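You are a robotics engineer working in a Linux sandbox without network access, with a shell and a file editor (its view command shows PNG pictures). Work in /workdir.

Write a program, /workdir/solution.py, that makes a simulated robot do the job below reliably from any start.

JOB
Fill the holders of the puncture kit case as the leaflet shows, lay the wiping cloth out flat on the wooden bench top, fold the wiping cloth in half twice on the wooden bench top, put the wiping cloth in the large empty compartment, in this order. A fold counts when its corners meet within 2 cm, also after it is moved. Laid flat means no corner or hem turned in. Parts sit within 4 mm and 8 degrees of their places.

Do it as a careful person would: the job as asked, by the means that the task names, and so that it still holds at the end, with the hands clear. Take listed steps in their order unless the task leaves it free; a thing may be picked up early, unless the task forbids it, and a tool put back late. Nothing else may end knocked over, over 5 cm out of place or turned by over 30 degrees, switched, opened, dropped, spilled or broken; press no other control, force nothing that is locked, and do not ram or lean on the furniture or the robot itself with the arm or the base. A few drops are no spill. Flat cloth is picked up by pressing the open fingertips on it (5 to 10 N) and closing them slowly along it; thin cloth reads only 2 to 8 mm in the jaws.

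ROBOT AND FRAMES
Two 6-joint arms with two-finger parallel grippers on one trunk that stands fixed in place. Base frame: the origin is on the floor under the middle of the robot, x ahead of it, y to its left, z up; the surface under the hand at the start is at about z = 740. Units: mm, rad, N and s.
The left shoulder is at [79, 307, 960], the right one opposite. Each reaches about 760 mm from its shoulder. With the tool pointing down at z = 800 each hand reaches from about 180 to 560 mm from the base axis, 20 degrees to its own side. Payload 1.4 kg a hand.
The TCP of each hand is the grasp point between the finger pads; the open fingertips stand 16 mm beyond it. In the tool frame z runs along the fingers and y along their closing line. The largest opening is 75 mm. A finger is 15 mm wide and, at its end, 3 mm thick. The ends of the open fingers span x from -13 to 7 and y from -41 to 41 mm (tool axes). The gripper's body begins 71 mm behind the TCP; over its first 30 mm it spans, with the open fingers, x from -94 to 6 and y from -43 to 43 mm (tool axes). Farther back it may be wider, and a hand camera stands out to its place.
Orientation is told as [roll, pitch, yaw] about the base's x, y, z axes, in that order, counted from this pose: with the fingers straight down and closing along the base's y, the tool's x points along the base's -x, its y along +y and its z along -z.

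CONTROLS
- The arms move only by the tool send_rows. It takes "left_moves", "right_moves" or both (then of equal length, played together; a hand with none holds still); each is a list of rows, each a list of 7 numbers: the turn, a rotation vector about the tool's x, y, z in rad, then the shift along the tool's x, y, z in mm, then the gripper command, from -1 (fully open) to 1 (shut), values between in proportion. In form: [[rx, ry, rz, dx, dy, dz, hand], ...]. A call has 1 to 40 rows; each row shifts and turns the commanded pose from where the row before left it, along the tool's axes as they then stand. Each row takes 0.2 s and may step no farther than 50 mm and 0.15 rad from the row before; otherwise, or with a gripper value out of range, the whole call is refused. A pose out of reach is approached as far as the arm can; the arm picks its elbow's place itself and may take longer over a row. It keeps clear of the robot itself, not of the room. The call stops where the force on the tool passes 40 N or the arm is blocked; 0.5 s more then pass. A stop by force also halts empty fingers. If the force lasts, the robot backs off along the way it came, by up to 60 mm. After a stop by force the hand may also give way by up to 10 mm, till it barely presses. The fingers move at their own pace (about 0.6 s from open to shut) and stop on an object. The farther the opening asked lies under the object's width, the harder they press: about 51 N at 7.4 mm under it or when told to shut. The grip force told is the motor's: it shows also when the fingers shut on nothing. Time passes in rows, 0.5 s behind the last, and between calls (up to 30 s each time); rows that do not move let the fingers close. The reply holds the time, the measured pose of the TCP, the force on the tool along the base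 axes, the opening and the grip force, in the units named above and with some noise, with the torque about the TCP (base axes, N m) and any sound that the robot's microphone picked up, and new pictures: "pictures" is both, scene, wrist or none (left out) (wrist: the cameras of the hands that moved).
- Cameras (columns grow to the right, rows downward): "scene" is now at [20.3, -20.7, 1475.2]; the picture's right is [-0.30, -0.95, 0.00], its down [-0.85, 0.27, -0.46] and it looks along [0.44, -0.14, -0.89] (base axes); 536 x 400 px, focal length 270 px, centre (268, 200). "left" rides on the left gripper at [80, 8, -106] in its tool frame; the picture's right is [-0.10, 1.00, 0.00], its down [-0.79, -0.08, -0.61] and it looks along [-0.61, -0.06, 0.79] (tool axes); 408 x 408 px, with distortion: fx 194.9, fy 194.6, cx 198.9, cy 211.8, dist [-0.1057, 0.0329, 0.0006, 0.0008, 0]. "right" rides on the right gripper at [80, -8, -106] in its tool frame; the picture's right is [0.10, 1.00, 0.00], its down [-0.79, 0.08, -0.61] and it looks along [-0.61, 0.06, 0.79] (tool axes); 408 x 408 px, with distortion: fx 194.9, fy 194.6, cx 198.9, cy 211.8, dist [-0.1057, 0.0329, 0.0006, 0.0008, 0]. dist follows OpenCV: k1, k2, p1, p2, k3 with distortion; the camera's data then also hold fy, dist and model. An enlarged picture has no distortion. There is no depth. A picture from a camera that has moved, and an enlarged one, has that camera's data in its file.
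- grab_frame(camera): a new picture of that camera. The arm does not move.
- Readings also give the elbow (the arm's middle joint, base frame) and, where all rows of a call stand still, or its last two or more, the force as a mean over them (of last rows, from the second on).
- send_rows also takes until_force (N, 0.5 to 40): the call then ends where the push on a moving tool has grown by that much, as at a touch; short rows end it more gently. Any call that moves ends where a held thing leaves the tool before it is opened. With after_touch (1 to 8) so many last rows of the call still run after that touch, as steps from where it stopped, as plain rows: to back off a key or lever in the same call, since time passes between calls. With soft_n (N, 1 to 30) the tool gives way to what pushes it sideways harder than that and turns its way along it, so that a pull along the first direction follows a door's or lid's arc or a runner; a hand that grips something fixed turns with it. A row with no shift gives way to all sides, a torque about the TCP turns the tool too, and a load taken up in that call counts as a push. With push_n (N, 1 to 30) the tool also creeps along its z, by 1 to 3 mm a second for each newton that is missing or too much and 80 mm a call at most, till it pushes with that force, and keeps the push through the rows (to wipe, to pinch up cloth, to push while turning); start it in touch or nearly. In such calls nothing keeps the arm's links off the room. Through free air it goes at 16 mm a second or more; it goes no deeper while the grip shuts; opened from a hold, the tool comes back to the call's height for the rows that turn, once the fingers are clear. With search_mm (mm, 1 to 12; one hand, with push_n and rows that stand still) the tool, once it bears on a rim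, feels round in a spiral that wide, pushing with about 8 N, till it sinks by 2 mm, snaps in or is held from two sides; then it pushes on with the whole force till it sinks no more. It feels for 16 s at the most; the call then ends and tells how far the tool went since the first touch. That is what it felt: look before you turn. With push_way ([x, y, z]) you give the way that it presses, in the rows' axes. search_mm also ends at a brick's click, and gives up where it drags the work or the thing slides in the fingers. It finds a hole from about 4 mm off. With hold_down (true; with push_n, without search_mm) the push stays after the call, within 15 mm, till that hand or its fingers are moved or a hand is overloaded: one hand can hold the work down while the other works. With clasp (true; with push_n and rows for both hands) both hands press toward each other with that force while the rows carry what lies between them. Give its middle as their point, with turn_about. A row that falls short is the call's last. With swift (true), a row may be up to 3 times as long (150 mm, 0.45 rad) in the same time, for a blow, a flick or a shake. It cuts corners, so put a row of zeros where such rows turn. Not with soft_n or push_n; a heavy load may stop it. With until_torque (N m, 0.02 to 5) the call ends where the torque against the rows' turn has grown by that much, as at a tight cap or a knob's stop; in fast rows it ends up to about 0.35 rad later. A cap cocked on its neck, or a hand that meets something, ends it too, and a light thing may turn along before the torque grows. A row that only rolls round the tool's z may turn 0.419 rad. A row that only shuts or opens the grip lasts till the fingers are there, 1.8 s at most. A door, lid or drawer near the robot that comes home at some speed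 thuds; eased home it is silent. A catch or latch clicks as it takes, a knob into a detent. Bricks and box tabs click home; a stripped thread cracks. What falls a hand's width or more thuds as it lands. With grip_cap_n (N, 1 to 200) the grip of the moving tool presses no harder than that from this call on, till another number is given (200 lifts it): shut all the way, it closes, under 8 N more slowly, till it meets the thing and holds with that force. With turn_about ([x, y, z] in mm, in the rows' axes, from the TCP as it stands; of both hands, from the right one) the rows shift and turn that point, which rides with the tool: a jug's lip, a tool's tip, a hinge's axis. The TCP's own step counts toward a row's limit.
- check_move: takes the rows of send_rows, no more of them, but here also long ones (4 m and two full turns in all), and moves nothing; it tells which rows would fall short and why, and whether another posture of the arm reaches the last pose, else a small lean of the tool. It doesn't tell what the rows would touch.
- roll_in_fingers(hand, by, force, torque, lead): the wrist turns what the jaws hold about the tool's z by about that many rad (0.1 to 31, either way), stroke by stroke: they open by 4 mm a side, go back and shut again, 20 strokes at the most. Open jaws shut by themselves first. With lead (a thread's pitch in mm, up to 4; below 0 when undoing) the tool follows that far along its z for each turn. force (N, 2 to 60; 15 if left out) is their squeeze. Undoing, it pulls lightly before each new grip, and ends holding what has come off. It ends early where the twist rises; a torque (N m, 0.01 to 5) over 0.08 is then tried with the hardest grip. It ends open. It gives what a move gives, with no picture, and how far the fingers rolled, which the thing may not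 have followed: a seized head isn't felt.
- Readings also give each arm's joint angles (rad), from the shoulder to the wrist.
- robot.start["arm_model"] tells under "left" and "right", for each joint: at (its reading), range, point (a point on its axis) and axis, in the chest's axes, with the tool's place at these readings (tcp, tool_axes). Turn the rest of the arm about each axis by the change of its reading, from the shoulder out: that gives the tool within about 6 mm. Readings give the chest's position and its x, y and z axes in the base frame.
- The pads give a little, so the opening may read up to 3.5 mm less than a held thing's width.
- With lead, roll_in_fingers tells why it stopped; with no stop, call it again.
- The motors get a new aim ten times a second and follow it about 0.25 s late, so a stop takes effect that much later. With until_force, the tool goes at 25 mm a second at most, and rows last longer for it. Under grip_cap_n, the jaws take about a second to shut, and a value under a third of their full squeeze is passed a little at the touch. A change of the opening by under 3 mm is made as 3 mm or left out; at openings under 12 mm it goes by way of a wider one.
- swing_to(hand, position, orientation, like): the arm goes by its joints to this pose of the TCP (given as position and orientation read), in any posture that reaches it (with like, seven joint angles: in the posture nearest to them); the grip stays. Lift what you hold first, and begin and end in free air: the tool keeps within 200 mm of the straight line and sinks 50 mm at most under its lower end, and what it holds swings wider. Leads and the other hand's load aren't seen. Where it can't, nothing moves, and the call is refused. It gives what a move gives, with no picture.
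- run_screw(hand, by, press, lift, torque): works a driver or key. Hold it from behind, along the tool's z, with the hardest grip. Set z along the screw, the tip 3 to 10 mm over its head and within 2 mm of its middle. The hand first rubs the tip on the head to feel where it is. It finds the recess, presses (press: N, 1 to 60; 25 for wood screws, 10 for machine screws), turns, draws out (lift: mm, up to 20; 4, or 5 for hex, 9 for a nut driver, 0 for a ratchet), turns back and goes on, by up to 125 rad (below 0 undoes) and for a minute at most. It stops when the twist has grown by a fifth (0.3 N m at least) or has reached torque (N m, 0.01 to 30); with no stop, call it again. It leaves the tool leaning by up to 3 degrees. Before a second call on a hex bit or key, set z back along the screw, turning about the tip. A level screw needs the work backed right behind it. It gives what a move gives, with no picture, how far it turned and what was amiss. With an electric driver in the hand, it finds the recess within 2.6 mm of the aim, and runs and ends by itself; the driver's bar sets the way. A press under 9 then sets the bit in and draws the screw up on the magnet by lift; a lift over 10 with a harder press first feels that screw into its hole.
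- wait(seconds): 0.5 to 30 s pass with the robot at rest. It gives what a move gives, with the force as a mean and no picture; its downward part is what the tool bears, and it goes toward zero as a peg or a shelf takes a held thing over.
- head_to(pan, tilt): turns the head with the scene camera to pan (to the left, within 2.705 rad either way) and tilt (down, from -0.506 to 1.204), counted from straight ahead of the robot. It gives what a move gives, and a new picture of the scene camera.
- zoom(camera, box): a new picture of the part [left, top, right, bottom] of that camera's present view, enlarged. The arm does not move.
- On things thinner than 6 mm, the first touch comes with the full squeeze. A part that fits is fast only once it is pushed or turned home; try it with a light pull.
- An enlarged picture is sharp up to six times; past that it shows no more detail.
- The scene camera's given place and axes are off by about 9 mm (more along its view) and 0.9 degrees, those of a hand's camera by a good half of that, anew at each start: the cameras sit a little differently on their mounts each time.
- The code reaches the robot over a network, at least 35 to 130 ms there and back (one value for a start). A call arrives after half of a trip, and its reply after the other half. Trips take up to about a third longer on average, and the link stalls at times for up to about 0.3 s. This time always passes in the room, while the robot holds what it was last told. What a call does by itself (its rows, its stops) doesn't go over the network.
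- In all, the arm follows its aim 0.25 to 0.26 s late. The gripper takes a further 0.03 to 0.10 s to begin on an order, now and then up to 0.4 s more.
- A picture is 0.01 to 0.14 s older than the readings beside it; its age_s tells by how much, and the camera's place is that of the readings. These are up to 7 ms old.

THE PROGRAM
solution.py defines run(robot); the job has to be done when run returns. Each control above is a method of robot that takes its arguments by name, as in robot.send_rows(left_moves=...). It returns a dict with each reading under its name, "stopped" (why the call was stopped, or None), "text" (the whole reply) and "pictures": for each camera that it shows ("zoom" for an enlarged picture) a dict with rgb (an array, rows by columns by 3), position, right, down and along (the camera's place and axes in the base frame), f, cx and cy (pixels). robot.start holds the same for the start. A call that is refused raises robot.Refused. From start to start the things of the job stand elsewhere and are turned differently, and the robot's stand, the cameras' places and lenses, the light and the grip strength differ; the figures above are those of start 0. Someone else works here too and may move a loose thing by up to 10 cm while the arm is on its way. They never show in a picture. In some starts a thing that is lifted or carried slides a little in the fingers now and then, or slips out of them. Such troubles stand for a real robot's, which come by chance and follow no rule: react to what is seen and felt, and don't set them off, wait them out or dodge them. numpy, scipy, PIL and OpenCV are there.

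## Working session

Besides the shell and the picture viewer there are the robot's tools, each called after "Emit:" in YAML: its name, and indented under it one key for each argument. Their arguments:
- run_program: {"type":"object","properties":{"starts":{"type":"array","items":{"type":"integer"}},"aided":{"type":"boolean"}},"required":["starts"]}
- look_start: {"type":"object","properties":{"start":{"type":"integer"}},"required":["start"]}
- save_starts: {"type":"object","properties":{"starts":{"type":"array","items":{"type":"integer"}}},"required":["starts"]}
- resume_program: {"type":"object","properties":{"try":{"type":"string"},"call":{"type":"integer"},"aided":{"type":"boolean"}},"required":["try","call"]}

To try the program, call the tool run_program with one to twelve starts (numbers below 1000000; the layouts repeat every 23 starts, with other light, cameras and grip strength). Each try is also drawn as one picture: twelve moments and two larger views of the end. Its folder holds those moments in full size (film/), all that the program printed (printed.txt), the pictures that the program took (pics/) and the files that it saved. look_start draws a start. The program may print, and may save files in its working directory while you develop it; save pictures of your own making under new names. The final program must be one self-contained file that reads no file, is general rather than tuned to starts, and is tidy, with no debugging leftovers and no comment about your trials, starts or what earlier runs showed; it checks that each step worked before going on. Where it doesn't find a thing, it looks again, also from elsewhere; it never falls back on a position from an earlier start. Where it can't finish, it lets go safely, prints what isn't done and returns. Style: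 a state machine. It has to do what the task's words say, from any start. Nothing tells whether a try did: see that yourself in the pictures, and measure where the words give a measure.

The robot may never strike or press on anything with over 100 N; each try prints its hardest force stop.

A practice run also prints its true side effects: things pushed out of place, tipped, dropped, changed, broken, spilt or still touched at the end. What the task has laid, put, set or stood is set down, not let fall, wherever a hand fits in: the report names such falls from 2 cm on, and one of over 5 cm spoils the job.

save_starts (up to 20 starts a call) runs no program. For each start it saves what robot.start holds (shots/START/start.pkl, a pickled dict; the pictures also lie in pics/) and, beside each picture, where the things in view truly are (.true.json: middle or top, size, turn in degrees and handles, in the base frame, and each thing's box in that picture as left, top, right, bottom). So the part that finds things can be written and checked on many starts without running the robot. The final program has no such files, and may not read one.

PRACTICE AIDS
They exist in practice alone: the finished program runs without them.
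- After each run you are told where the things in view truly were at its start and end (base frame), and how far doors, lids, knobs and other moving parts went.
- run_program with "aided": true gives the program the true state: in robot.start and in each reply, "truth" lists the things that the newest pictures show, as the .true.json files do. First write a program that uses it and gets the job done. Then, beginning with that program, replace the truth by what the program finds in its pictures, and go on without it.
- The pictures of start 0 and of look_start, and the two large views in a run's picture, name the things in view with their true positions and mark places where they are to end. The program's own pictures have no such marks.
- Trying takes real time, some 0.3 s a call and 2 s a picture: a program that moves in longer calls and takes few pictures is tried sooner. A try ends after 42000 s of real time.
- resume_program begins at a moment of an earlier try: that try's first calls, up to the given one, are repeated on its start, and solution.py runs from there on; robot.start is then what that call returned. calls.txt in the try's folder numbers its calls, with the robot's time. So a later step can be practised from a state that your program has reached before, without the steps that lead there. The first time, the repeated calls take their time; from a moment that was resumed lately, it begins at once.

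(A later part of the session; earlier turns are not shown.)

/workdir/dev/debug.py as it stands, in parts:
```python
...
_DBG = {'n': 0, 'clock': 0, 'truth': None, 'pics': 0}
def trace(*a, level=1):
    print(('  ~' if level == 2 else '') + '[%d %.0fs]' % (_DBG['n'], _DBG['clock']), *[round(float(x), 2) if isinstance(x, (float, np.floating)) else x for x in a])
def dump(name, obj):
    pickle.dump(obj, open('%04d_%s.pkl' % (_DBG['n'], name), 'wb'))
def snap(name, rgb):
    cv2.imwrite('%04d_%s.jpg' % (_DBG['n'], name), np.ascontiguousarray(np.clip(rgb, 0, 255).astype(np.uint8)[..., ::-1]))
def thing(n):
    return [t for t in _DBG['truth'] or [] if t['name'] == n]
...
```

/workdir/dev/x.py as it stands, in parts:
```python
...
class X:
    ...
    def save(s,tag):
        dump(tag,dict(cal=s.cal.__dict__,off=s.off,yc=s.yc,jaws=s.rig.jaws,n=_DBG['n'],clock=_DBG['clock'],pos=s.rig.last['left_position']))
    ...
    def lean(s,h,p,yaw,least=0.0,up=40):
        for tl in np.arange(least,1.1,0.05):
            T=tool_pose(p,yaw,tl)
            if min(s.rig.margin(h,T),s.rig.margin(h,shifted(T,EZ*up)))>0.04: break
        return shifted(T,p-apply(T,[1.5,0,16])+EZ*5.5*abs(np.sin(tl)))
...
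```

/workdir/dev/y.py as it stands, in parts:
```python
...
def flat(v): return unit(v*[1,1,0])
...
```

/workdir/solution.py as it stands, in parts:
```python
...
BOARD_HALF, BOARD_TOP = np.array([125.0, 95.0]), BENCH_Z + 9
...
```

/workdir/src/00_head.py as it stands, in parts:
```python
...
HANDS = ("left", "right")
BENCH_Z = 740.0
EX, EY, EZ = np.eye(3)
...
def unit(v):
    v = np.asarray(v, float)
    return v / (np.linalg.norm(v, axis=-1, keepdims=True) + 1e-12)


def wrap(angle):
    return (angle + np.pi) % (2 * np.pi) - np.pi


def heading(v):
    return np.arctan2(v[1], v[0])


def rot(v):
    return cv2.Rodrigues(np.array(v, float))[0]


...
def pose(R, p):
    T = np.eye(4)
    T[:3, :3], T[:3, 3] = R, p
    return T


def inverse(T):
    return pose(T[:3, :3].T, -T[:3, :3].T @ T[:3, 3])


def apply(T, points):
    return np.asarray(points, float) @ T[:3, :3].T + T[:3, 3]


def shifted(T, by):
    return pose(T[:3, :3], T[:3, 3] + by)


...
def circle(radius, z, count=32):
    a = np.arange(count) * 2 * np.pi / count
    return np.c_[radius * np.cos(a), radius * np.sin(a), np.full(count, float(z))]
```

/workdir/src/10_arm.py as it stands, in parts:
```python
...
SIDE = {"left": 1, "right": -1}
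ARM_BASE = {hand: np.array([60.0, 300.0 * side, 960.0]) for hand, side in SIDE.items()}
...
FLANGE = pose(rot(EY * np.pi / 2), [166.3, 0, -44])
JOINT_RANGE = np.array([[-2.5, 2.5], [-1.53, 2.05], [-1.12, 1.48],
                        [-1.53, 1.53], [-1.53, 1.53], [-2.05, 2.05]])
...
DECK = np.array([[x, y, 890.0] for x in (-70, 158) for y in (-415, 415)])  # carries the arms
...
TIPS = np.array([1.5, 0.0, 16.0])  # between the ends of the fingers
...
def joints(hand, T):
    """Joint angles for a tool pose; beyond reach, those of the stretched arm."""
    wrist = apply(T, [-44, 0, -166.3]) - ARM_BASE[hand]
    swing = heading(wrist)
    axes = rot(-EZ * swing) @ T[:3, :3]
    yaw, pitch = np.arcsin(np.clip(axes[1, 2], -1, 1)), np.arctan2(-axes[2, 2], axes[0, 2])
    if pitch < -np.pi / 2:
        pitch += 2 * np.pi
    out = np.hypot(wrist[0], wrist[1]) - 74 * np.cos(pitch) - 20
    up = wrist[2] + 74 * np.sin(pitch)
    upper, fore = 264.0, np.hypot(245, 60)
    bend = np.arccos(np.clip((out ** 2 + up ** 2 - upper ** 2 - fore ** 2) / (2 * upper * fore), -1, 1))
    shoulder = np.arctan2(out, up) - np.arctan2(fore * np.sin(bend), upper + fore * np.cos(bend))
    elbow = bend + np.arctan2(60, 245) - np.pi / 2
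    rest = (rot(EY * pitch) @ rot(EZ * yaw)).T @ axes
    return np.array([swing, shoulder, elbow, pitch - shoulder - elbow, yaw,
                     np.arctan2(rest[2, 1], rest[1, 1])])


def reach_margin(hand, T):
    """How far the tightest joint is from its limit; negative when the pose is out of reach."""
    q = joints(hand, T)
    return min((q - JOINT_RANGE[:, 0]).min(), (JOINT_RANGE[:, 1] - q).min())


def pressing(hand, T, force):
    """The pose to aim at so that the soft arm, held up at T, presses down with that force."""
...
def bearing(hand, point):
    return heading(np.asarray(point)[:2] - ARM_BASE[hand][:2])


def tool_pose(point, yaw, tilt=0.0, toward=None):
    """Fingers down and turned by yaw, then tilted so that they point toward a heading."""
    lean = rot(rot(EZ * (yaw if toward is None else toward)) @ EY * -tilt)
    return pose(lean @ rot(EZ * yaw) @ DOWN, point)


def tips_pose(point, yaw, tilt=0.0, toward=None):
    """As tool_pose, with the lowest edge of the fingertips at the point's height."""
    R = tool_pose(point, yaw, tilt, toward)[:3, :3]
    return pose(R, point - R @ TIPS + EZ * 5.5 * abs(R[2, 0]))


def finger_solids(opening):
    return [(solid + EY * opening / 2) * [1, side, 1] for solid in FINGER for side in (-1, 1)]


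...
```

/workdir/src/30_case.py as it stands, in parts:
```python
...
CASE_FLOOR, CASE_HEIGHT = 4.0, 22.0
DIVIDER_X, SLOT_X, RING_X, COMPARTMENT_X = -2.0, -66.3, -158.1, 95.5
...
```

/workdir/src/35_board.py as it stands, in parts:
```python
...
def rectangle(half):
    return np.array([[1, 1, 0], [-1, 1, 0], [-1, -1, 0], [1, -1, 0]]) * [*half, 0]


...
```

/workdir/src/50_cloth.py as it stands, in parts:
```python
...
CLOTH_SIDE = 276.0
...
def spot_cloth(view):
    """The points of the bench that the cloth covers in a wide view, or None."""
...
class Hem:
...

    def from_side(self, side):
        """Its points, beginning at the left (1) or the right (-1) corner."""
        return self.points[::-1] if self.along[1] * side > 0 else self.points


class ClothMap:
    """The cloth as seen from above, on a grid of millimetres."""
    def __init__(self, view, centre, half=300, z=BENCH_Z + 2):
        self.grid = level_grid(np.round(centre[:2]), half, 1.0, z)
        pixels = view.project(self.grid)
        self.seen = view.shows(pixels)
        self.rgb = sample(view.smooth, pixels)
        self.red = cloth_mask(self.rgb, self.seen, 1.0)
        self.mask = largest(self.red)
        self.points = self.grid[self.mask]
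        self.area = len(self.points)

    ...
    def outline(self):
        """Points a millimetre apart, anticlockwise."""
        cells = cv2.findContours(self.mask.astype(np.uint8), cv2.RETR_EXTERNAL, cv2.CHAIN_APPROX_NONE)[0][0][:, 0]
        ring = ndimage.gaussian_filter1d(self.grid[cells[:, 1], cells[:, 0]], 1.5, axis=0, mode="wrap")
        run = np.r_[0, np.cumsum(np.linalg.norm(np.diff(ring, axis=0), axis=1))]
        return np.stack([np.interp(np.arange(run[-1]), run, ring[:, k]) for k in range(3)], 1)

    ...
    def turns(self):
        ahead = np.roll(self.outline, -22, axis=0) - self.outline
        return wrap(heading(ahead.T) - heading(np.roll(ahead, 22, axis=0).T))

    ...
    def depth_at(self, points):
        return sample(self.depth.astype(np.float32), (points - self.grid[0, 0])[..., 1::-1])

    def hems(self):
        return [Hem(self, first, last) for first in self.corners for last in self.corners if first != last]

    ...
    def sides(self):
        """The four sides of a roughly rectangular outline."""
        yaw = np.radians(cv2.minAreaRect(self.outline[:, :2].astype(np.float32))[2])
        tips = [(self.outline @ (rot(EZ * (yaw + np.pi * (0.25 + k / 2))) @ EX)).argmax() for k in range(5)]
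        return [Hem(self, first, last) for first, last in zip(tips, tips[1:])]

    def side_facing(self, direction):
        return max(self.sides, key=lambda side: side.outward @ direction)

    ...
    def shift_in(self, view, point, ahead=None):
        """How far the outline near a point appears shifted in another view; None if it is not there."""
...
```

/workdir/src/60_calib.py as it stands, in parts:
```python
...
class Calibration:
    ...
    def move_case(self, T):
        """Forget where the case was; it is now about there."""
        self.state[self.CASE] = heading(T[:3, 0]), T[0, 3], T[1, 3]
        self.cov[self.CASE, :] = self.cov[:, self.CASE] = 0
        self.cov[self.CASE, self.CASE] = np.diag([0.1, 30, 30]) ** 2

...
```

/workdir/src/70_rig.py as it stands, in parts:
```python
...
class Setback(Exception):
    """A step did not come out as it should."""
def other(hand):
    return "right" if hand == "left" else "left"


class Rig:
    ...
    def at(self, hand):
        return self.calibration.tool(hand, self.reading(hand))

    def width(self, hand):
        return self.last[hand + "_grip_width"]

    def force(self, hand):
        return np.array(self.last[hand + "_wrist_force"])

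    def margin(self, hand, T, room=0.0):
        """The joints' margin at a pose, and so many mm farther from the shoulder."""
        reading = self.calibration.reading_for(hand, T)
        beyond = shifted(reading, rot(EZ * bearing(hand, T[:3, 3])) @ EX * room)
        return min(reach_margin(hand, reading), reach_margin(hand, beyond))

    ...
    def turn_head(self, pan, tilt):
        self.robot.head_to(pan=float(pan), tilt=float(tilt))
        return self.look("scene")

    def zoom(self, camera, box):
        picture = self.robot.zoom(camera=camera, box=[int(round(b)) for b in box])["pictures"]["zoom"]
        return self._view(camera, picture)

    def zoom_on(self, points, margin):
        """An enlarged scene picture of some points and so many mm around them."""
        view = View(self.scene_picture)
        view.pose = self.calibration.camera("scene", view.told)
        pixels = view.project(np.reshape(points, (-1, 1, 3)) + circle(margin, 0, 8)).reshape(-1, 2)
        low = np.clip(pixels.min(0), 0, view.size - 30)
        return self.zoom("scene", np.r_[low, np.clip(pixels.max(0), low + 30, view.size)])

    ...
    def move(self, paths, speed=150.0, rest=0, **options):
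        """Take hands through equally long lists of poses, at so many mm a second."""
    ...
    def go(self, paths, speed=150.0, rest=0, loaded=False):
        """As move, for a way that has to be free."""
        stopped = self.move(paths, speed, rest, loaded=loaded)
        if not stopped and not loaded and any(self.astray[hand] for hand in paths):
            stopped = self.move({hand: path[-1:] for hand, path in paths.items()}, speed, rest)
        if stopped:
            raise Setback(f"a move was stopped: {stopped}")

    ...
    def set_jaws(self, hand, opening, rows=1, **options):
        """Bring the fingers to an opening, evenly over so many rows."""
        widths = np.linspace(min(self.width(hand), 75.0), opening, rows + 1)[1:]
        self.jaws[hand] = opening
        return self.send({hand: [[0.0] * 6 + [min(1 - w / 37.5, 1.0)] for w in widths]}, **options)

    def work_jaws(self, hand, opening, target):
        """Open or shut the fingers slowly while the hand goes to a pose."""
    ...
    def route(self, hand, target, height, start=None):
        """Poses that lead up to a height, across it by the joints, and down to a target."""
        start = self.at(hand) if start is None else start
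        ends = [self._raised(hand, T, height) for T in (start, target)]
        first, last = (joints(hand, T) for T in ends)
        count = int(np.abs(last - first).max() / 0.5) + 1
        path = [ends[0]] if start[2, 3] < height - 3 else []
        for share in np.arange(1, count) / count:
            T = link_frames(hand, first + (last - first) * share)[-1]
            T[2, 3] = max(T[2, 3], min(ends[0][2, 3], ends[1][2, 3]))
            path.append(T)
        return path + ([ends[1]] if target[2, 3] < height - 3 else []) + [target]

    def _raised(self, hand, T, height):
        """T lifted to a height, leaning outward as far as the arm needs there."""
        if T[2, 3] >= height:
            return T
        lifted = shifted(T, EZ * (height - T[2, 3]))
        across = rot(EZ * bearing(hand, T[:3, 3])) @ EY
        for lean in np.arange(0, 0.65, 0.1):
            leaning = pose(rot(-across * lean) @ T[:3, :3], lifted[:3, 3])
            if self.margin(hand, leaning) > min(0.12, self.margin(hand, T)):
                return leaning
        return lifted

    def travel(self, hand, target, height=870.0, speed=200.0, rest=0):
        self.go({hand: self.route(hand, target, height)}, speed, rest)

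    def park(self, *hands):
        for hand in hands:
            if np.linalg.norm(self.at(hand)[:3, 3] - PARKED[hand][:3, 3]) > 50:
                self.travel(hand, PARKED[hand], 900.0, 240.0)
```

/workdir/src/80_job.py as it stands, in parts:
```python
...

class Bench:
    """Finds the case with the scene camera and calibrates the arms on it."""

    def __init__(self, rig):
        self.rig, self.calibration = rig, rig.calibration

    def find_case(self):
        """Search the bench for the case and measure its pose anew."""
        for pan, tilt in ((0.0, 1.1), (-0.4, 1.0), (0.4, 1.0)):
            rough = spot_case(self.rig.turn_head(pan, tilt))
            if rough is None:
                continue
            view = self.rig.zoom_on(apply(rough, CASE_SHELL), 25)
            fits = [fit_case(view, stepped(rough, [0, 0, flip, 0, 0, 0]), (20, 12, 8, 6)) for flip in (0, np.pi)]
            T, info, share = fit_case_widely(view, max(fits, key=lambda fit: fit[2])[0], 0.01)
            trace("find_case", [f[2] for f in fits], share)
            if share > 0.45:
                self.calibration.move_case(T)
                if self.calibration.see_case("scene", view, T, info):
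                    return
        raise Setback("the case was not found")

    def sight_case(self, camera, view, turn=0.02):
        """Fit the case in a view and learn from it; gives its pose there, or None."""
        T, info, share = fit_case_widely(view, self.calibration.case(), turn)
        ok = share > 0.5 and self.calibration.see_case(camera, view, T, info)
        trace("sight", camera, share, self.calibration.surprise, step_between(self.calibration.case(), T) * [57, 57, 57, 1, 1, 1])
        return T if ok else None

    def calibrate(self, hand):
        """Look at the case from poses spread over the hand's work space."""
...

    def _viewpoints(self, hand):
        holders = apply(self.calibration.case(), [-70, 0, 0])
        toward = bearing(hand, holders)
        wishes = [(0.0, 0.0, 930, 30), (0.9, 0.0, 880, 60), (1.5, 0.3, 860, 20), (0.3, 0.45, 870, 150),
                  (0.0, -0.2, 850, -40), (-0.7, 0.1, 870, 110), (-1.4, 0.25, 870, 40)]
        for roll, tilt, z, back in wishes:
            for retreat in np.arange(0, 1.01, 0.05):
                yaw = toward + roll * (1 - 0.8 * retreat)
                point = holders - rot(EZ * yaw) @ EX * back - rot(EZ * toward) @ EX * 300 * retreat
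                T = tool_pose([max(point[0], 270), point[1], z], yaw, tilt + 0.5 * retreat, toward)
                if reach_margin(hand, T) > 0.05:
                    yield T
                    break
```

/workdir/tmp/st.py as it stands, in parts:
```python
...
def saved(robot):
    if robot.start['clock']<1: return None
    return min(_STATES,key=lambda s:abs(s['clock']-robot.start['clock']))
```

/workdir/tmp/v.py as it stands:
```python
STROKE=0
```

View /workdir/tmp/m.png

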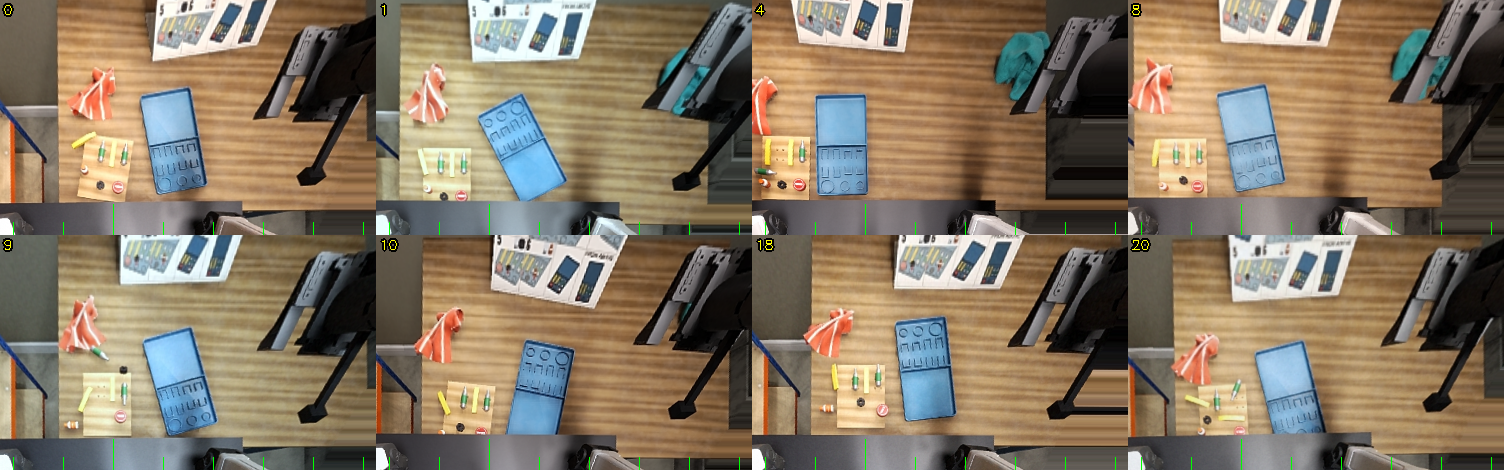

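```bash
cd /workdir && python3 - <<'E'
p='src/10_arm.py';s=open(p).read()
s=s.replace('''    """How far the tightest joint is from its limit; negative when the pose is out of reach."""
    q = joints(hand, T)
    return min((q - JOINT_RANGE[:, 0]).min(), (JOINT_RANGE[:, 1] - q).min())''','''    """How far the joints are from their limits, or the wrist from the deck; negative if out of reach."""
    q = joints(hand, T)
    off_deck = np.hypot(*np.maximum(apply(T, WRIST) - DECK.max(0), 0)[[0, 2]])
    return min((q - JOINT_RANGE[:, 0]).min(), (JOINT_RANGE[:, 1] - q).min(), (off_deck - 74) / 100)''')
s=s.replace('apply(T, [-44, 0, -166.3])','apply(T, WRIST)').replace('JOINT_RANGE = np','WRIST = inverse(FLANGE)[:3, 3]\nJOINT_RANGE = np')
a=s.index('def tips_pose');b=s.index('def finger_solids')
s=s[:a]+'''def tips_pose(point, yaw, tilt, sway=0.0):
    """The lowest edge of the shut fingertips at a point; sway leans them along their closing line."""
    R = rot(rot(EZ * yaw) @ EX * sway) @ tool_pose(point, yaw, tilt)[:3, :3]
    return pose(R, point - R @ TIPS + EZ * 5.5 * abs(R[2, 0]))


'''+s[b:]
open(p,'w').write(s)
p='src/50_cloth.py';s=open(p).read()
s=s.replace('''    def from_side(self, side):
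        """Its points, beginning at the left (1) or the right (-1) corner."""
        return self.points[::-1] if self.along[1] * side > 0 else self.points
''','''    def end_for(self, hand):
        return self.ends[(self.ends[:, 1] * SIDE[hand]).argmax()]
''')
s=s.replace('''    def hems(self):''','''    def hold_near(self, point, outward, depth):
        """The nearest place for a fingertip that has so much cloth ahead of it and some on all sides."""
        near = self.points[np.linalg.norm(self.points - point, axis=1) < depth + 50]
        lack = np.maximum(16 - self.depth_at(near), 0) + np.maximum(-self.depth_at(near + outward * depth), 0)
        return near[(np.linalg.norm(near - point, axis=1) + 5 * lack).argmin()]

    def hems(self):''')
open(p,'w').write(s)
p='src/00_head.py';s=open(p).read()
s=s.replace('''def rot(v):''','''def level(angle):
    """The level unit vector with this heading."""
    return np.array([np.cos(angle), np.sin(angle), 0.0])


def at_height(point, z):
    return np.array([point[0], point[1], z], float)


def rot(v):''')
open(p,'w').write(s)
p='src/80_job.py';s=open(p).read()
s+='''
    def slide_case(self, goal):
        """Push the case over the bench by its right wall, until its middle is at a place."""
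        rig, hand = self.rig, "right"
        for _ in range(4):
            case = self.calibration.case()
            way = at_height(goal, BENCH_Z) - case[:3, 3]
            if np.linalg.norm(way) < 20:
                return
            grip = self._wall_grip(hand, case, way)
            rig.jaws[hand] = 18.0
            rig.travel(hand, shifted(grip, EZ * 45), 850.0, rest=1)
            seen = self.sight_case(hand, rig.look(hand))
            if seen is None:
                self.refind_case(hand)
                continue
            grip = seen @ inverse(case) @ grip
            rig.go({hand: [grip]}, 70)
            rig.set_jaws(hand, 0.0, grip_cap_n=200)
            start = rig.at(hand)
            rig.move({hand: [shifted(grip, way + unit(way) * 8)]}, 80, loaded=True)
            trace("slid", rig.width(hand), rig.force(hand))
            moved = rig.at(hand)[:3, 3] - start[:3, 3]
            rig.work_jaws(hand, 18.0, rig.at(hand))
            self.calibration.move_case(shifted(case, moved))
            self.refind_case(hand)
        raise Setback("the case did not slide into place")

    def _wall_grip(self, hand, case, way):
        side = np.sign(case[1, 1])
        for tilt in np.arange(0.0, 0.72, 0.06):
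            grip = tool_pose(apply(case, [-22, -98 * side, 23]), heading(case[:3, 0] * side), tilt)
            if min(self.rig.margin(hand, shifted(grip, d), 15) for d in (EZ * 45, way)) > 0.12:
                return grip
        raise Setback("the case is out of reach")

    def refind_case(self, hand):
        """Measure the case's pose from above with a hand, or else search for it."""
        self.rig.travel(hand, next(self._viewpoints(hand, 0)), 850.0, rest=1)
        if self.sight_case(hand, self.rig.look(hand), 0.06) is None:
            self.rig.park(*HANDS)
            self.find_case()
'''
s=s.replace('''    def _viewpoints(self, hand):
        holders = apply(self.calibration.case(), [-70, 0, 0])''','''    def _viewpoints(self, hand, x=SLOT_X):
        holders = apply(self.calibration.case(), [x, 0, 0])''')
open(p,'w').write(s.replace('\n\n\n    def slide_case','\n\n    def slide_case'))
E
cat > src/85_clothhands.py <<'E'


class ClothHands:
    """Pinches hems, carries them and lays them down."""
    DEPTH, PRESS, LEAST_TILT = 32.0, 8.5, 0.18

    def __init__(self, rig):
        self.rig = rig
        self.yaw, self.tilt = {}, {}

    def holds(self, hand):
        return hand in self.yaw and 0.6 < self.rig.width(hand) < 15

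    def posture(self, hand, points, outward, freedom=0.0):
        """The cost, yaw and tilt of the best pinch about across a hem that also reaches these points."""
        options = [(np.inf, 0.0, 0.0)]
        for off in np.unique(np.linspace(-freedom, freedom, 9)):
            for yaw in wrap(heading(outward) + off + np.array([-0.5, 0.5]) * np.pi):
                for tilt in np.arange(self.LEAST_TILT, 0.73, 0.06):
                    if all(self.rig.margin(hand, tips_pose(at_height(p, BENCH_Z + z), yaw, tilt), 12) > 0.08
                           for p in points for z in (30, 0)):
                        twist = abs(wrap(yaw - bearing(hand, points[0])))
                        options.append((abs(off) + 3 * tilt ** 2 + tilt + 0.1 * twist, yaw, tilt))
                        break
        return min(options)

    def holding(self, hand, point):
        """The fingertips at a point, leaning no more than the arm needs from how they pinched."""
        yaw, tilt = self.yaw[hand], self.tilt[hand]
        away = np.sign(wrap(bearing(hand, point) - yaw))
        most = 0.75 + max(point[2] - BENCH_Z, 0) / 200
        leans = [(more, sway) for more in np.arange(0, min(most, 1.2) - tilt, 0.1) for sway in np.arange(-0.2, 1.2, 0.1)]
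        for more, sway in sorted(leans, key=lambda lean: lean[0] ** 2 + 1.5 * lean[1] ** 2):
            T = tips_pose(point, yaw, tilt + more, sway * away)
            if reach_margin(hand, T) > 0 and self.rig.margin(hand, T, 20) > 0.08:
                return T
        raise Setback(f"the {hand} hand cannot take the cloth there")

    def pinch(self, hand, cloth, near, outward, freedom=0.0, depth=DEPTH, layers=1, then=()):
        """Set one finger on the cloth, and sweep the hem up against it with the other.

        Gives the place of the cloth that is held.
        """
        rig = self.rig
        cost, yaw, tilt = self.posture(hand, [cloth.hold_near(near, outward, depth), *then], outward, freedom)
        if np.isinf(cost):
            raise Setback(f"the {hand} hand cannot reach the cloth")
        across = level(yaw + np.pi / 2)
        across *= np.sign(across @ outward)
        for deeper in (0, 4, 8):
            held = cloth.hold_near(near, across, depth + deeper)
            rig.jaws[hand] = opening = depth + deeper + 10
            shut = tips_pose(at_height(held, BENCH_Z + 1), yaw, tilt)
            rig.travel(hand, shifted(shut, across * opening / 2 + EZ * 28), BENCH_Z + (30 if deeper else 75), rest=1)
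            shift = cloth.shift_in(rig.look(hand), near)
            if shift is None:
                raise Setback("the cloth is not where it was seen")
            shut = shifted(shut, shift * (freedom < 0.5))
            opened = shifted(shut, across * opening / 2)
            rig.go({hand: [shifted(opened, EZ * 3), pressing(hand, opened, self.PRESS)]}, 70, loaded=True)
            rig.work_jaws(hand, 0.0, pressing(hand, shut, self.PRESS))
            trace("pinch", hand, yaw, tilt, rig.width(hand), rig.at(hand)[:3, 3] - shut[:3, 3], rig.force(hand))
            rig.move({hand: [shifted(shut, EZ * 12)]}, 70)
            if rig.width(hand) > 0.6 * layers:
                self.yaw[hand], self.tilt[hand] = yaw, tilt
                return held
        raise Setback(f"the {hand} hand did not get hold of the cloth")

    def carry(self, points, speed=100.0):
        """Take the held places along equally long lists of points."""
        paths = {hand: [self.holding(hand, p) for p in path] for hand, path in points.items()}
        self.rig.go(paths, speed, loaded=len(points) > 1)
        if not all(self.holds(hand) for hand in points):
            raise Setback("the cloth slipped from the fingers")

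    def let_go(self, hand, point, outward, opening=56.0):
        """Set the held hem down at a point, open toward its edge and rise straight."""
        rig = self.rig
        T = self.holding(hand, point)
        rig.go({hand: [T]}, 50, loaded=True)
        opened = shifted(T, unit(T[:3, 1] * [1, 1, 0]) * np.sign(T[:3, 1] @ outward) * 12
                         + EZ * abs(T[2, 1]) * opening / 2)
        rig.work_jaws(hand, opening, opened)
        trace_hand(rig, hand)
        del self.yaw[hand]
        rig.move({hand: [rig.raised(hand, opened, opened[2, 3] + 45)]}, 80)
E
sed -i 's/self\._raised/self.raised/; s/def _raised/def raised/' src/70_rig.py
cat > src/87_clothwork.py <<'E'


class ClothWork:
    """Spreads, folds and stows the cloth, on the free strip of bench beside the parts board."""
    NEAR_X = 258.0  # the nearest place at which both hands can hold a hem

    def __init__(self, rig, board):
        self.rig, self.hands, self.board = rig, ClothHands(rig), board
        self.y = min(0.0, apply(board, rectangle(BOARD_HALF))[:, 1].min() - CLOTH_SIDE / 2 - 35)
        self.pulls = self.lays = 0

    def point(self, x, aside, height):
        return np.array([x, self.y + aside, BENCH_Z + height])

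    def look(self):
        self.rig.park(*HANDS)
        for pan, tilt in HEAD_POSES:
            covered = spot_cloth(self.rig.turn_head(pan, tilt))
            if covered is not None:
                cloth = ClothMap(self.rig.zoom_on(covered[::5], 75), covered.mean(0))
                if cloth.area > 8000:
                    trace_cloth(cloth)
                    return cloth
        raise Setback("the cloth was not found")

    def off_board(self, points):
        """How far points are from the parts board."""
        return (np.abs(apply(inverse(self.board), points))[..., :2] - BOARD_HALF).max(-1).min()

    # Spreading

    def spread(self):
        """One step toward a flat cloth; True once it is flat."""
        cloth = self.look()
        near = cloth.side_facing(-EX)
        if cloth.unevenness < 1 + 0.08 * max(self.lays - 1, 0) and self._can_lift(near):
            return True
        hems = [hem for hem in cloth.hems() if hem.flaws < 3 and abs(hem.outward[0]) > 0.65 and self._can_lift(hem)]
        trace("hems", [(round(h.flaws, 1), round(h.outward[0], 1)) for h in hems])
        if hems:
            self.lays += 1
            self._lay(cloth, min(hems, key=lambda hem: hem.flaws + 0.15 * hem.outward[0]))
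        else:
            self.pulls += 1
            self._pull(cloth)
        return False

    def _can_lift(self, hem):
        return self.off_board(hem.points) > 8 and all(
            np.isfinite(self.hands.posture(hand, [hem.end_for(hand) - hem.outward * 32], hem.outward, 0.3)[0])
            for hand in HANDS)

    def _pull(self, cloth):
        """Drag the cloth by one corner, so that a hem trails straight behind it."""
        way = level(-0.75 * np.pi)
        tip = cloth.outline[max(cloth.corners, key=lambda k: cloth.outline[k] @ way + 25 * min(cloth.turns[k], 1.4))]
        outward = unit(tip - cloth.points[np.linalg.norm(cloth.points - tip, axis=1) < 45].mean(0))
        goal = self.point(385, -125, 0)
        hand = min(HANDS, key=lambda h: self.hands.posture(h, [tip - outward * 32], outward, 1.2)[0]
                   + max(np.linalg.norm((goal - ARM_BASE[h])[:2]) - 600, 0) / 40)
        held = self.hands.pinch(hand, cloth, tip, outward, 1.2)
        self.trail(hand, held)

    def trail(self, hand, start):
        """Lay the cloth down behind the one corner that a hand holds."""
        base = at_height(ARM_BASE[hand], BENCH_Z)
        goal = self.point(385, -125, 0)
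        goal[1] = max(goal[1], base[1] - 520)
        path = [start + (goal - start) * 0.3 + EZ * 45, goal + [25, 90, 35], goal + EZ * 25]
        if np.linalg.norm(goal - start) < 200:
            path[:1] = [goal + [40, 100, 200], goal + [60, 270, 280], goal + [50, 200, 120]]
        self.hands.carry({hand: path})
        self.hands.let_go(hand, goal + EZ * 5, -EY)

    def _lay(self, cloth, hem):
        """Hang the cloth up by two corners and draw it out over the bench."""
        for hand in HANDS:
            self.hands.pinch(hand, cloth, hem.end_for(hand), hem.outward, 0.3)
        sense = np.sign(hem.outward[0])
        for hand in HANDS:
            self.hands.yaw[hand] -= wrap(heading(hem.outward * sense))
        first = 390 - sense * 135

        def path(*stations):
            return {hand: [self.point(x, SIDE[hand] * half, z) for x, z, half in stations] for hand in HANDS}

        self.hands.carry(path((380, 110, 115), (380, 270, 122), (first, 290, 124)), 120)
        self.rig.robot.wait(seconds=1.0)
        trace_hang(self.rig)
        self.hands.carry(path(*((first + sense * x, z, 124) for x, z in ((0, 250), (60, 130), (130, 60), (220, 30), (265, 24)))))
        for hand in HANDS:
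            self.hands.let_go(hand, self.point(first + sense * 267, SIDE[hand] * 124, 5), EX * sense)

    # Folding

    def fold_once(self):
        """Bring the near hem over to the far one, drawing the cloth into easy reach on the way."""
        cloth = self.look()
        near, far = cloth.side_facing(-EX), cloth.side_facing(EX)
        ahead = unit(far.middle - near.middle)
        inward = {hand: -SIDE[hand] * far.along for hand in HANDS}
        held = {hand: self.hands.pinch(hand, cloth, near.end_for(hand), near.outward,
                                       then=[far.end_for(hand) - ahead * 90 + inward[hand] * 16]) for hand in HANDS}
        self.hands.carry({hand: [held[hand] + ahead * d + EZ * z for d, z in ((-5, 60), (-8, 135), (35, 110), (75, 70))]
                          for hand in HANDS})
        ends = {}
        for hand in HANDS:
            corner = self._corner_ahead(hand, far.end_for(hand) - ahead * 80, ahead, -inward[hand])
            ends[hand] = corner + inward[hand] * 16 - ahead * V.get("short1", 24)
        self.hands.carry({hand: [ends[hand] - ahead * 25 + EZ * 40, ends[hand] + EZ * 14] for hand in HANDS}, 80)
        trace_hang(self.rig)
        for hand in HANDS:
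            self.hands.let_go(hand, ends[hand] + EZ * 5, ahead)

    def _corner_ahead(self, hand, guess, ahead, aside):
        """The corner of the lying layer toward which a hand is carrying the other."""
        local = ClothMap(self.rig.look(hand), guess, 80)
        points = local.grid[local.red]
        if len(points) < 500:
            raise Setback("the cloth's far corner is not in sight")
        front = points[points @ ahead > (points @ ahead).max() - 22]
        corner = front[(front @ (ahead + aside)).argmax()]
        trace("corner", hand, corner - guess, true_near(corner))
        trace_map(local, corner)
        return corner

    def fold_twice(self):
        """Bring the right end over to the left one."""
        cloth, hand = self.look(), "right"
        start, end = cloth.side_facing(-EY), cloth.side_facing(EY)
        ahead = unit(end.middle - start.middle)
        aside = np.cross(ahead, EZ)
        corner = end.ends[0]
        inset = V.get("inset2", 55)
        held = self.hands.pinch(hand, cloth, start.ends[1] - start.along * inset, start.outward, layers=2,
                                depth=V.get("depth2", 34), then=[end.middle - ahead * 35])
        self.hands.carry({hand: [held + ahead * d + EZ * z for d, z in ((18, 35), (55, 72), (100, 90), (150, 62))]})
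        corner = self._corner_ahead(hand, corner, ahead, aside)
        goal = corner - aside * inset - ahead * V.get("short2", 40)
        self.hands.carry({hand: [goal - ahead * 20 + EZ * 35, goal + EZ * 16]}, 80)
        trace_hang(self.rig)
        self.hands.let_go(hand, goal + EZ * 8, ahead)

    def stow(self):
        """Draw the folded cloth by its crease over the case's wall into the compartment."""
        cloth, hand = self.look(), "right"
        crease = cloth.side_facing(-EY)
        case = self.rig.calibration.case()
        middle, into = apply(case, [COMPARTMENT_X, 0, CASE_FLOOR]), -case[:3, 1] * np.sign(case[1, 1])
        depth = V.get("depth3", 36)
        held = self.hands.pinch(hand, cloth, crease.middle, crease.outward, depth=depth, layers=4, then=[middle])
        goal = middle + into * (CLOTH_SIDE / 4 - depth + 5)
        self.hands.carry({hand: [held + crease.outward * 30 + EZ * 30]})
        self.hands.yaw[hand] += wrap(heading(into) - heading(crease.outward))
        self.hands.carry({hand: [middle - into * 190 + EZ * 60, middle - into * 70 + EZ * 70, goal + EZ * 25]}, 80)
        self.hands.let_go(hand, goal + EZ * 8, into)
E
python3 - <<'E'
p='/workdir/src/80_job.py';s=open(p).read()
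s=s.replace('for pan, tilt in ((0.0, 1.1), (-0.4, 1.0), (0.4, 1.0)):','for pan, tilt in HEAD_POSES:').replace('class Bench:','HEAD_POSES = ((0.0, 1.1), (-0.4, 1.0), (0.4, 1.0))\n\n\nclass Bench:')
open(p,'w').write(s)
E
cat >> dev/debug.py <<'E'
V={}
def _tc():
    c=thing('wiping cloth')
    return apply(_DBG.get('off',np.eye(4)),c[0]['own_corners']) if c else None
def true_near(p):
    k=_tc()
    return '' if k is None else (k-p)[np.linalg.norm(k-p,axis=1).argmin()].astype(int)
def trace_cloth(m):
    k=_tc();c=thing('wiping cloth')
    trace('CLOTH',m.area//1000,'u',m.unevenness,[int(s.length) for s in m.sides],'' if k is None else ((k-[0,0,740]).astype(int).tolist(),c[0]['lies_open'],int(c[0]['top_z']-740)))
    snap('top',m.rgb[::-1,::-1][110:-110,110:-110])
    v=m.view;dump('v',(v.rgb.astype(np.uint8),v.pose,v.focal,v.centre,c,_DBG.get('off')))
def trace_map(m,p):
    im=m.rgb.copy();q=(p-m.grid[0,0]).astype(int);cv2.circle(im,(int(q[1]),int(q[0])),3,(0,255,0),1);snap('map',im[::-1,::-1])
def trace_hand(rig,h):
    if V.get('pics'): snap('hand',rig.zoom(h,[120,140,280,300]).rgb)
def trace_hang(rig):
    if _tc() is None: return
    rig.robot.grab_frame(camera='right')
    trace('HELD',[(h,rig.width(h),true_near(apply(rig.at(h),TIPS)).tolist()) for h in HANDS if rig.jaws[h]==0])
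E
sed -i 's/        self.grid = level_grid(np.round(centre\[:2\]), half, 1.0, z)/        self.view = view\n&/' src/50_cloth.py
cat > dev/e6.py <<'E'
def main(robot):
    st=saved(robot) if 'saved' in globals() else None
    x=X(robot,st);rig,b,cal=x.rig,x.b,x.cal
    V.update(VARIANT(robot));trace('V',V)
    if not st:
        rig.park(*HANDS);b.find_case()
        b.sight_case('scene',rig.zoom_on(apply(cal.case(),[-90,0,0]),110))
        for h in HANDS: b.calibrate(h);rig.park(h)
        t=thing('puncture kit case')[0]
        x.off=cal.case()@inverse(pose(rot(EZ*np.radians(t['yaw']+90)),[*t['centre'][:2],740]))
    _DBG['off']=x.off;rig.look('scene');t=thing('puncture parts board')[0]
    w=ClothWork(rig,x.off@pose(rot(EZ*np.radians(t['yaw']+90)),t['centre']));x.yc=w.y
    if not st: b.slide_case([400,w.y-380-abs(cal.case()[1,0])*150])
    stage=V.get('stage',0)
    if stage<1:
      for k in range(V.get('tries',5)):
        x.save('s0')
        try:
            if w.spread(): break
        except Setback as e:
            trace('SETBACK',e)
            for h in HANDS:
                if w.hands.holds(h): w.hands.let_go(h,at_height(apply(rig.at(h),TIPS),746),-EX)
      else: return
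    if stage<2: x.save('s1');w.fold_once();rig.park(*HANDS)
    if stage<3: x.save('s2');w.fold_twice();rig.park(*HANDS)
    x.save('s3');w.stow();b.refind_case('right');v=rig.look('right');trace_cloth(ClothMap(v,apply(cal.case(),[95,0,0])))
E
echo "VARIANT=lambda r:dict(pics=1)" > tmp/v.py; dev/build.sh dev/x.py tmp/v.py dev/e6.py
```

```text
(no output)
```

Emit:
run_program:
  starts: [0,2,7,13]
  aided: true

```text
start 0: the program ran to its end; ended at 47 s after 40 calls; force stops 0; side effects: none; picture: runs/024_start0/film.png
truly, at the start (base frame, mm): puncture kit case middle [422.0, -237.0, 751.0], turned -80.0 degrees; tyre lever middle [430.0, 115.0, 754.0], turned -154.0 degrees; tyre lever middle [375.0, 1.0, 755.0], turned -99.0 degrees; gas cartridge middle [381.0, 44.0, 760.0], turned -99.0 degrees; gas cartridge middle [368.0, -45.0, 760.0], turned -99.0 degrees; patch tin middle [240.0, -18.0, 760.0], turned -99.0 degrees; spoke key middle [251.0, 51.0, 757.0], turned -99.0 degrees; glue bottle middle [305.0, 110.0, 775.0], turned -87.0 degrees; wiping cloth middle [620.0, 58.0, 755.0], its own corners [[685.0, 81.0, 741.0], [686.0, 8.0, 741.0], [523.0, 1.0, 743.0], [595.0, 186.0, 741.0]], 31% lying open; large empty compartment top [516.0, -221.0, 744.0], turned -80.0 degrees; torch middle [439.0, 594.0, 970.0], turned 1.0 degrees; puncture parts board middle [319.0, 31.0, 746.0], turned -99.0 degrees
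truly, at the end (base frame, mm): puncture kit case middle [422.0, -237.0, 751.0], turned -80.0 degrees; tyre lever middle [430.0, 115.0, 754.0], turned -154.0 degrees; tyre lever middle [375.0, 1.0, 755.0], turned -99.0 degrees; gas cartridge middle [381.0, 44.0, 760.0], turned -99.0 degrees; gas cartridge middle [368.0, -45.0, 760.0], turned -99.0 degrees; patch tin middle [240.0, -18.0, 760.0], turned -99.0 degrees; spoke key middle [251.0, 51.0, 757.0], turned -99.0 degrees; glue bottle middle [305.0, 110.0, 775.0], turned -87.0 degrees; wiping cloth middle [620.0, 58.0, 755.0], its own corners [[685.0, 81.0, 741.0], [686.0, 8.0, 741.0], [523.0, 1.0, 743.0], [595.0, 186.0, 741.0]], 31% lying open; wooden bench top top [590.0, -400.0, 740.0], turned -90.0 degrees; large empty compartment top [516.0, -221.0, 744.0], turned -80.0 degrees; torch middle [439.0, 594.0, 970.0], turned 1.0 degrees

start 2: the program ran to its end; ended at 337 s after 209 calls; force stops 0; side effects: none; picture: runs/024_start2/film.png
truly, at the start (base frame, mm): puncture kit case middle [339.0, -52.0, 751.0], turned -91.0 degrees; tyre lever middle [395.0, 105.0, 755.0], turned -90.0 degrees; tyre lever middle [330.0, 153.0, 755.0], turned -90.0 degrees; gas cartridge middle [330.0, 197.0, 760.0], turned -90.0 degrees; gas cartridge middle [284.0, 100.0, 760.0], turned -61.0 degrees; patch tin middle [349.0, 258.0, 760.0], turned -45.0 degrees; spoke key middle [248.0, 238.0, 757.0], turned 10.0 degrees; glue bottle middle [182.0, 129.0, 775.0], turned -170.0 degrees; wiping cloth middle [555.0, 296.0, 757.0], its own corners [[578.0, 324.0, 744.0], [626.0, 273.0, 741.0], [494.0, 244.0, 741.0], [462.0, 387.0, 739.0]], 27% lying open; wooden bench top top [540.0, -250.0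, 740.0], turned -90.0 degrees; large empty compartment top [435.0, -54.0, 744.0], turned -91.0 degrees; puncture parts board middle [270.0, 175.0, 746.0], turned -90.0 degrees
truly, at the end (base frame, mm): puncture kit case middle [396.0, -471.0, 751.0], turned -92.0 degrees; tyre lever middle [395.0, 105.0, 755.0], turned -90.0 degrees; tyre lever middle [330.0, 153.0, 755.0], turned -90.0 degrees; gas cartridge middle [330.0, 197.0, 760.0], turned -90.0 degrees; gas cartridge middle [284.0, 100.0, 760.0], turned -61.0 degrees; patch tin middle [349.0, 258.0, 760.0], turned -45.0 degrees; spoke key middle [248.0, 238.0, 757.0], turned 10.0 degrees; glue bottle middle [182.0, 129.0, 775.0], turned -170.0 degrees; wiping cloth middle [501.0, -460.0, 749.0], its own corners [[558.0, -396.0, 756.0], [561.0, -396.0, 745.0], [589.0, -435.0, 745.0], [583.0, -409.0, 745.0]], 29% lying open; wooden bench top top [540.0, -250.0, 740.0], turned -90.0 degrees; large empty compartment top [492.0, -475.0, 744.0], turned -92.0 degrees; puncture parts board middle [270.0, 175.0, 746.0], turned -90.0 degrees; teal club shirt middle [648.0, -752.0, 775.0], its own corners (two of the hem, then the upper outer ends) [[708.0, -727.0, 741.0], [658.0, -774.0, 741.0], [543.0, -741.0, 741.0], [624.0, -712.0, 741.0]], the middle of its top edge [633.0, -730.0, 817.0], 17% lying open

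start 7: the program ran to its end; ended at 272 s after 172 calls; force stops 0; side effects: none; picture: runs/024_start7/film.png
truly, at the start (base frame, mm): puncture kit case middle [450.0, -86.0, 751.0], turned -94.0 degrees; tyre lever middle [369.0, 239.0, 755.0], turned -90.0 degrees; tyre lever middle [370.0, 149.0, 755.0], turned -90.0 degrees; gas cartridge middle [370.0, 193.0, 760.0], turned -90.0 degrees; gas cartridge middle [370.0, 103.0, 760.0], turned -90.0 degrees; patch tin middle [240.0, 110.0, 760.0], turned -90.0 degrees; spoke key middle [240.0, 180.0, 757.0], turned -90.0 degrees; glue bottle middle [265.0, 233.0, 775.0], turned 167.0 degrees; wiping cloth middle [622.0, 235.0, 752.0], its own corners [[654.0, 244.0, 743.0], [671.0, 186.0, 741.0], [503.0, 199.0, 743.0], [598.0, 364.0, 742.0]], 33% lying open; wooden bench top top [590.0, -250.0, 740.0], turned -90.0 degrees; large empty compartment top [546.0, -92.0, 744.0], turned -94.0 degrees; puncture parts board middle [310.0, 171.0, 746.0], turned -90.0 degrees
truly, at the end (base frame, mm): puncture kit case middle [399.0, -483.0, 751.0], turned -93.0 degrees; tyre lever middle [369.0, 239.0, 755.0], turned -90.0 degrees; tyre lever middle [370.0, 149.0, 755.0], turned -90.0 degrees; gas cartridge middle [370.0, 193.0, 760.0], turned -90.0 degrees; gas cartridge middle [370.0, 103.0, 760.0], turned -90.0 degrees; patch tin middle [240.0, 110.0, 760.0], turned -90.0 degrees; spoke key middle [240.0, 180.0, 757.0], turned -90.0 degrees; glue bottle middle [265.0, 233.0, 775.0], turned 167.0 degrees; wiping cloth middle [429.0, -102.0, 744.0], its own corners [[549.0, 27.0, 760.0], [515.0, -220.0, 741.0], [329.0, -248.0, 741.0], [317.0, 28.0, 741.0]], 84% lying open; wooden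 bench top top [590.0, -250.0, 740.0], turned -90.0 degrees; puncture parts board middle [310.0, 171.0, 746.0], turned -90.0 degrees; puncture kit leaflet middle [902.0, -82.0, 873.0], turned -89.0 degrees

start 13: the program ran to its end; ended at 283 s after 171 calls; force stops 0; side effects: none; picture: runs/024_start13/film.png
truly, at the start (base frame, mm): puncture kit case middle [459.0, -105.0, 751.0], turned -79.0 degrees; tyre lever middle [478.0, 270.0, 755.0], turned 139.0 degrees; tyre lever middle [447.0, 151.0, 755.0], turned -80.0 degrees; gas cartridge middle [439.0, 194.0, 760.0], turned -80.0 degrees; gas cartridge middle [454.0, 105.0, 760.0], turned -80.0 degrees; patch tin middle [352.0, 98.0, 760.0], turned -52.0 degrees; spoke key middle [321.0, 170.0, 757.0], turned -160.0 degrees; glue bottle middle [317.0, 236.0, 775.0], turned -124.0 degrees; wiping cloth middle [710.0, 244.0, 755.0], its own corners [[736.0, 271.0, 747.0], [775.0, 217.0, 741.0], [625.0, 151.0, 741.0], [617.0, 343.0, 741.0]], 32% lying open; wooden bench top top [640.0, -250.0, 740.0], turned -90.0 degrees; large empty compartment top [553.0, -87.0, 744.0], turned -79.0 degrees; puncture parts board middle [384.0, 162.0, 746.0], turned -80.0 degrees
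truly, at the end (base frame, mm): puncture kit case middle [413.0, -522.0, 751.0], turned -80.0 degrees; patch tin middle [352.0, 98.0, 760.0], turned -52.0 degrees; spoke key middle [321.0, 170.0, 757.0], turned -160.0 degrees; glue bottle middle [317.0, 236.0, 775.0], turned -124.0 degrees; wiping cloth middle [353.0, -124.0, 742.0], its own corners [[484.0, 17.0, 741.0], [484.0, -257.0, 741.0], [260.0, -260.0, 749.0], [264.0, 9.0, 741.0]], 89% lying open; wooden bench top top [640.0, -250.0, 740.0], turned -90.0 degrees; large empty compartment top [508.0, -505.0, 744.0], turned -80.0 degrees; puncture parts board middle [384.0, 162.0, 746.0], turned -80.0 degrees
```

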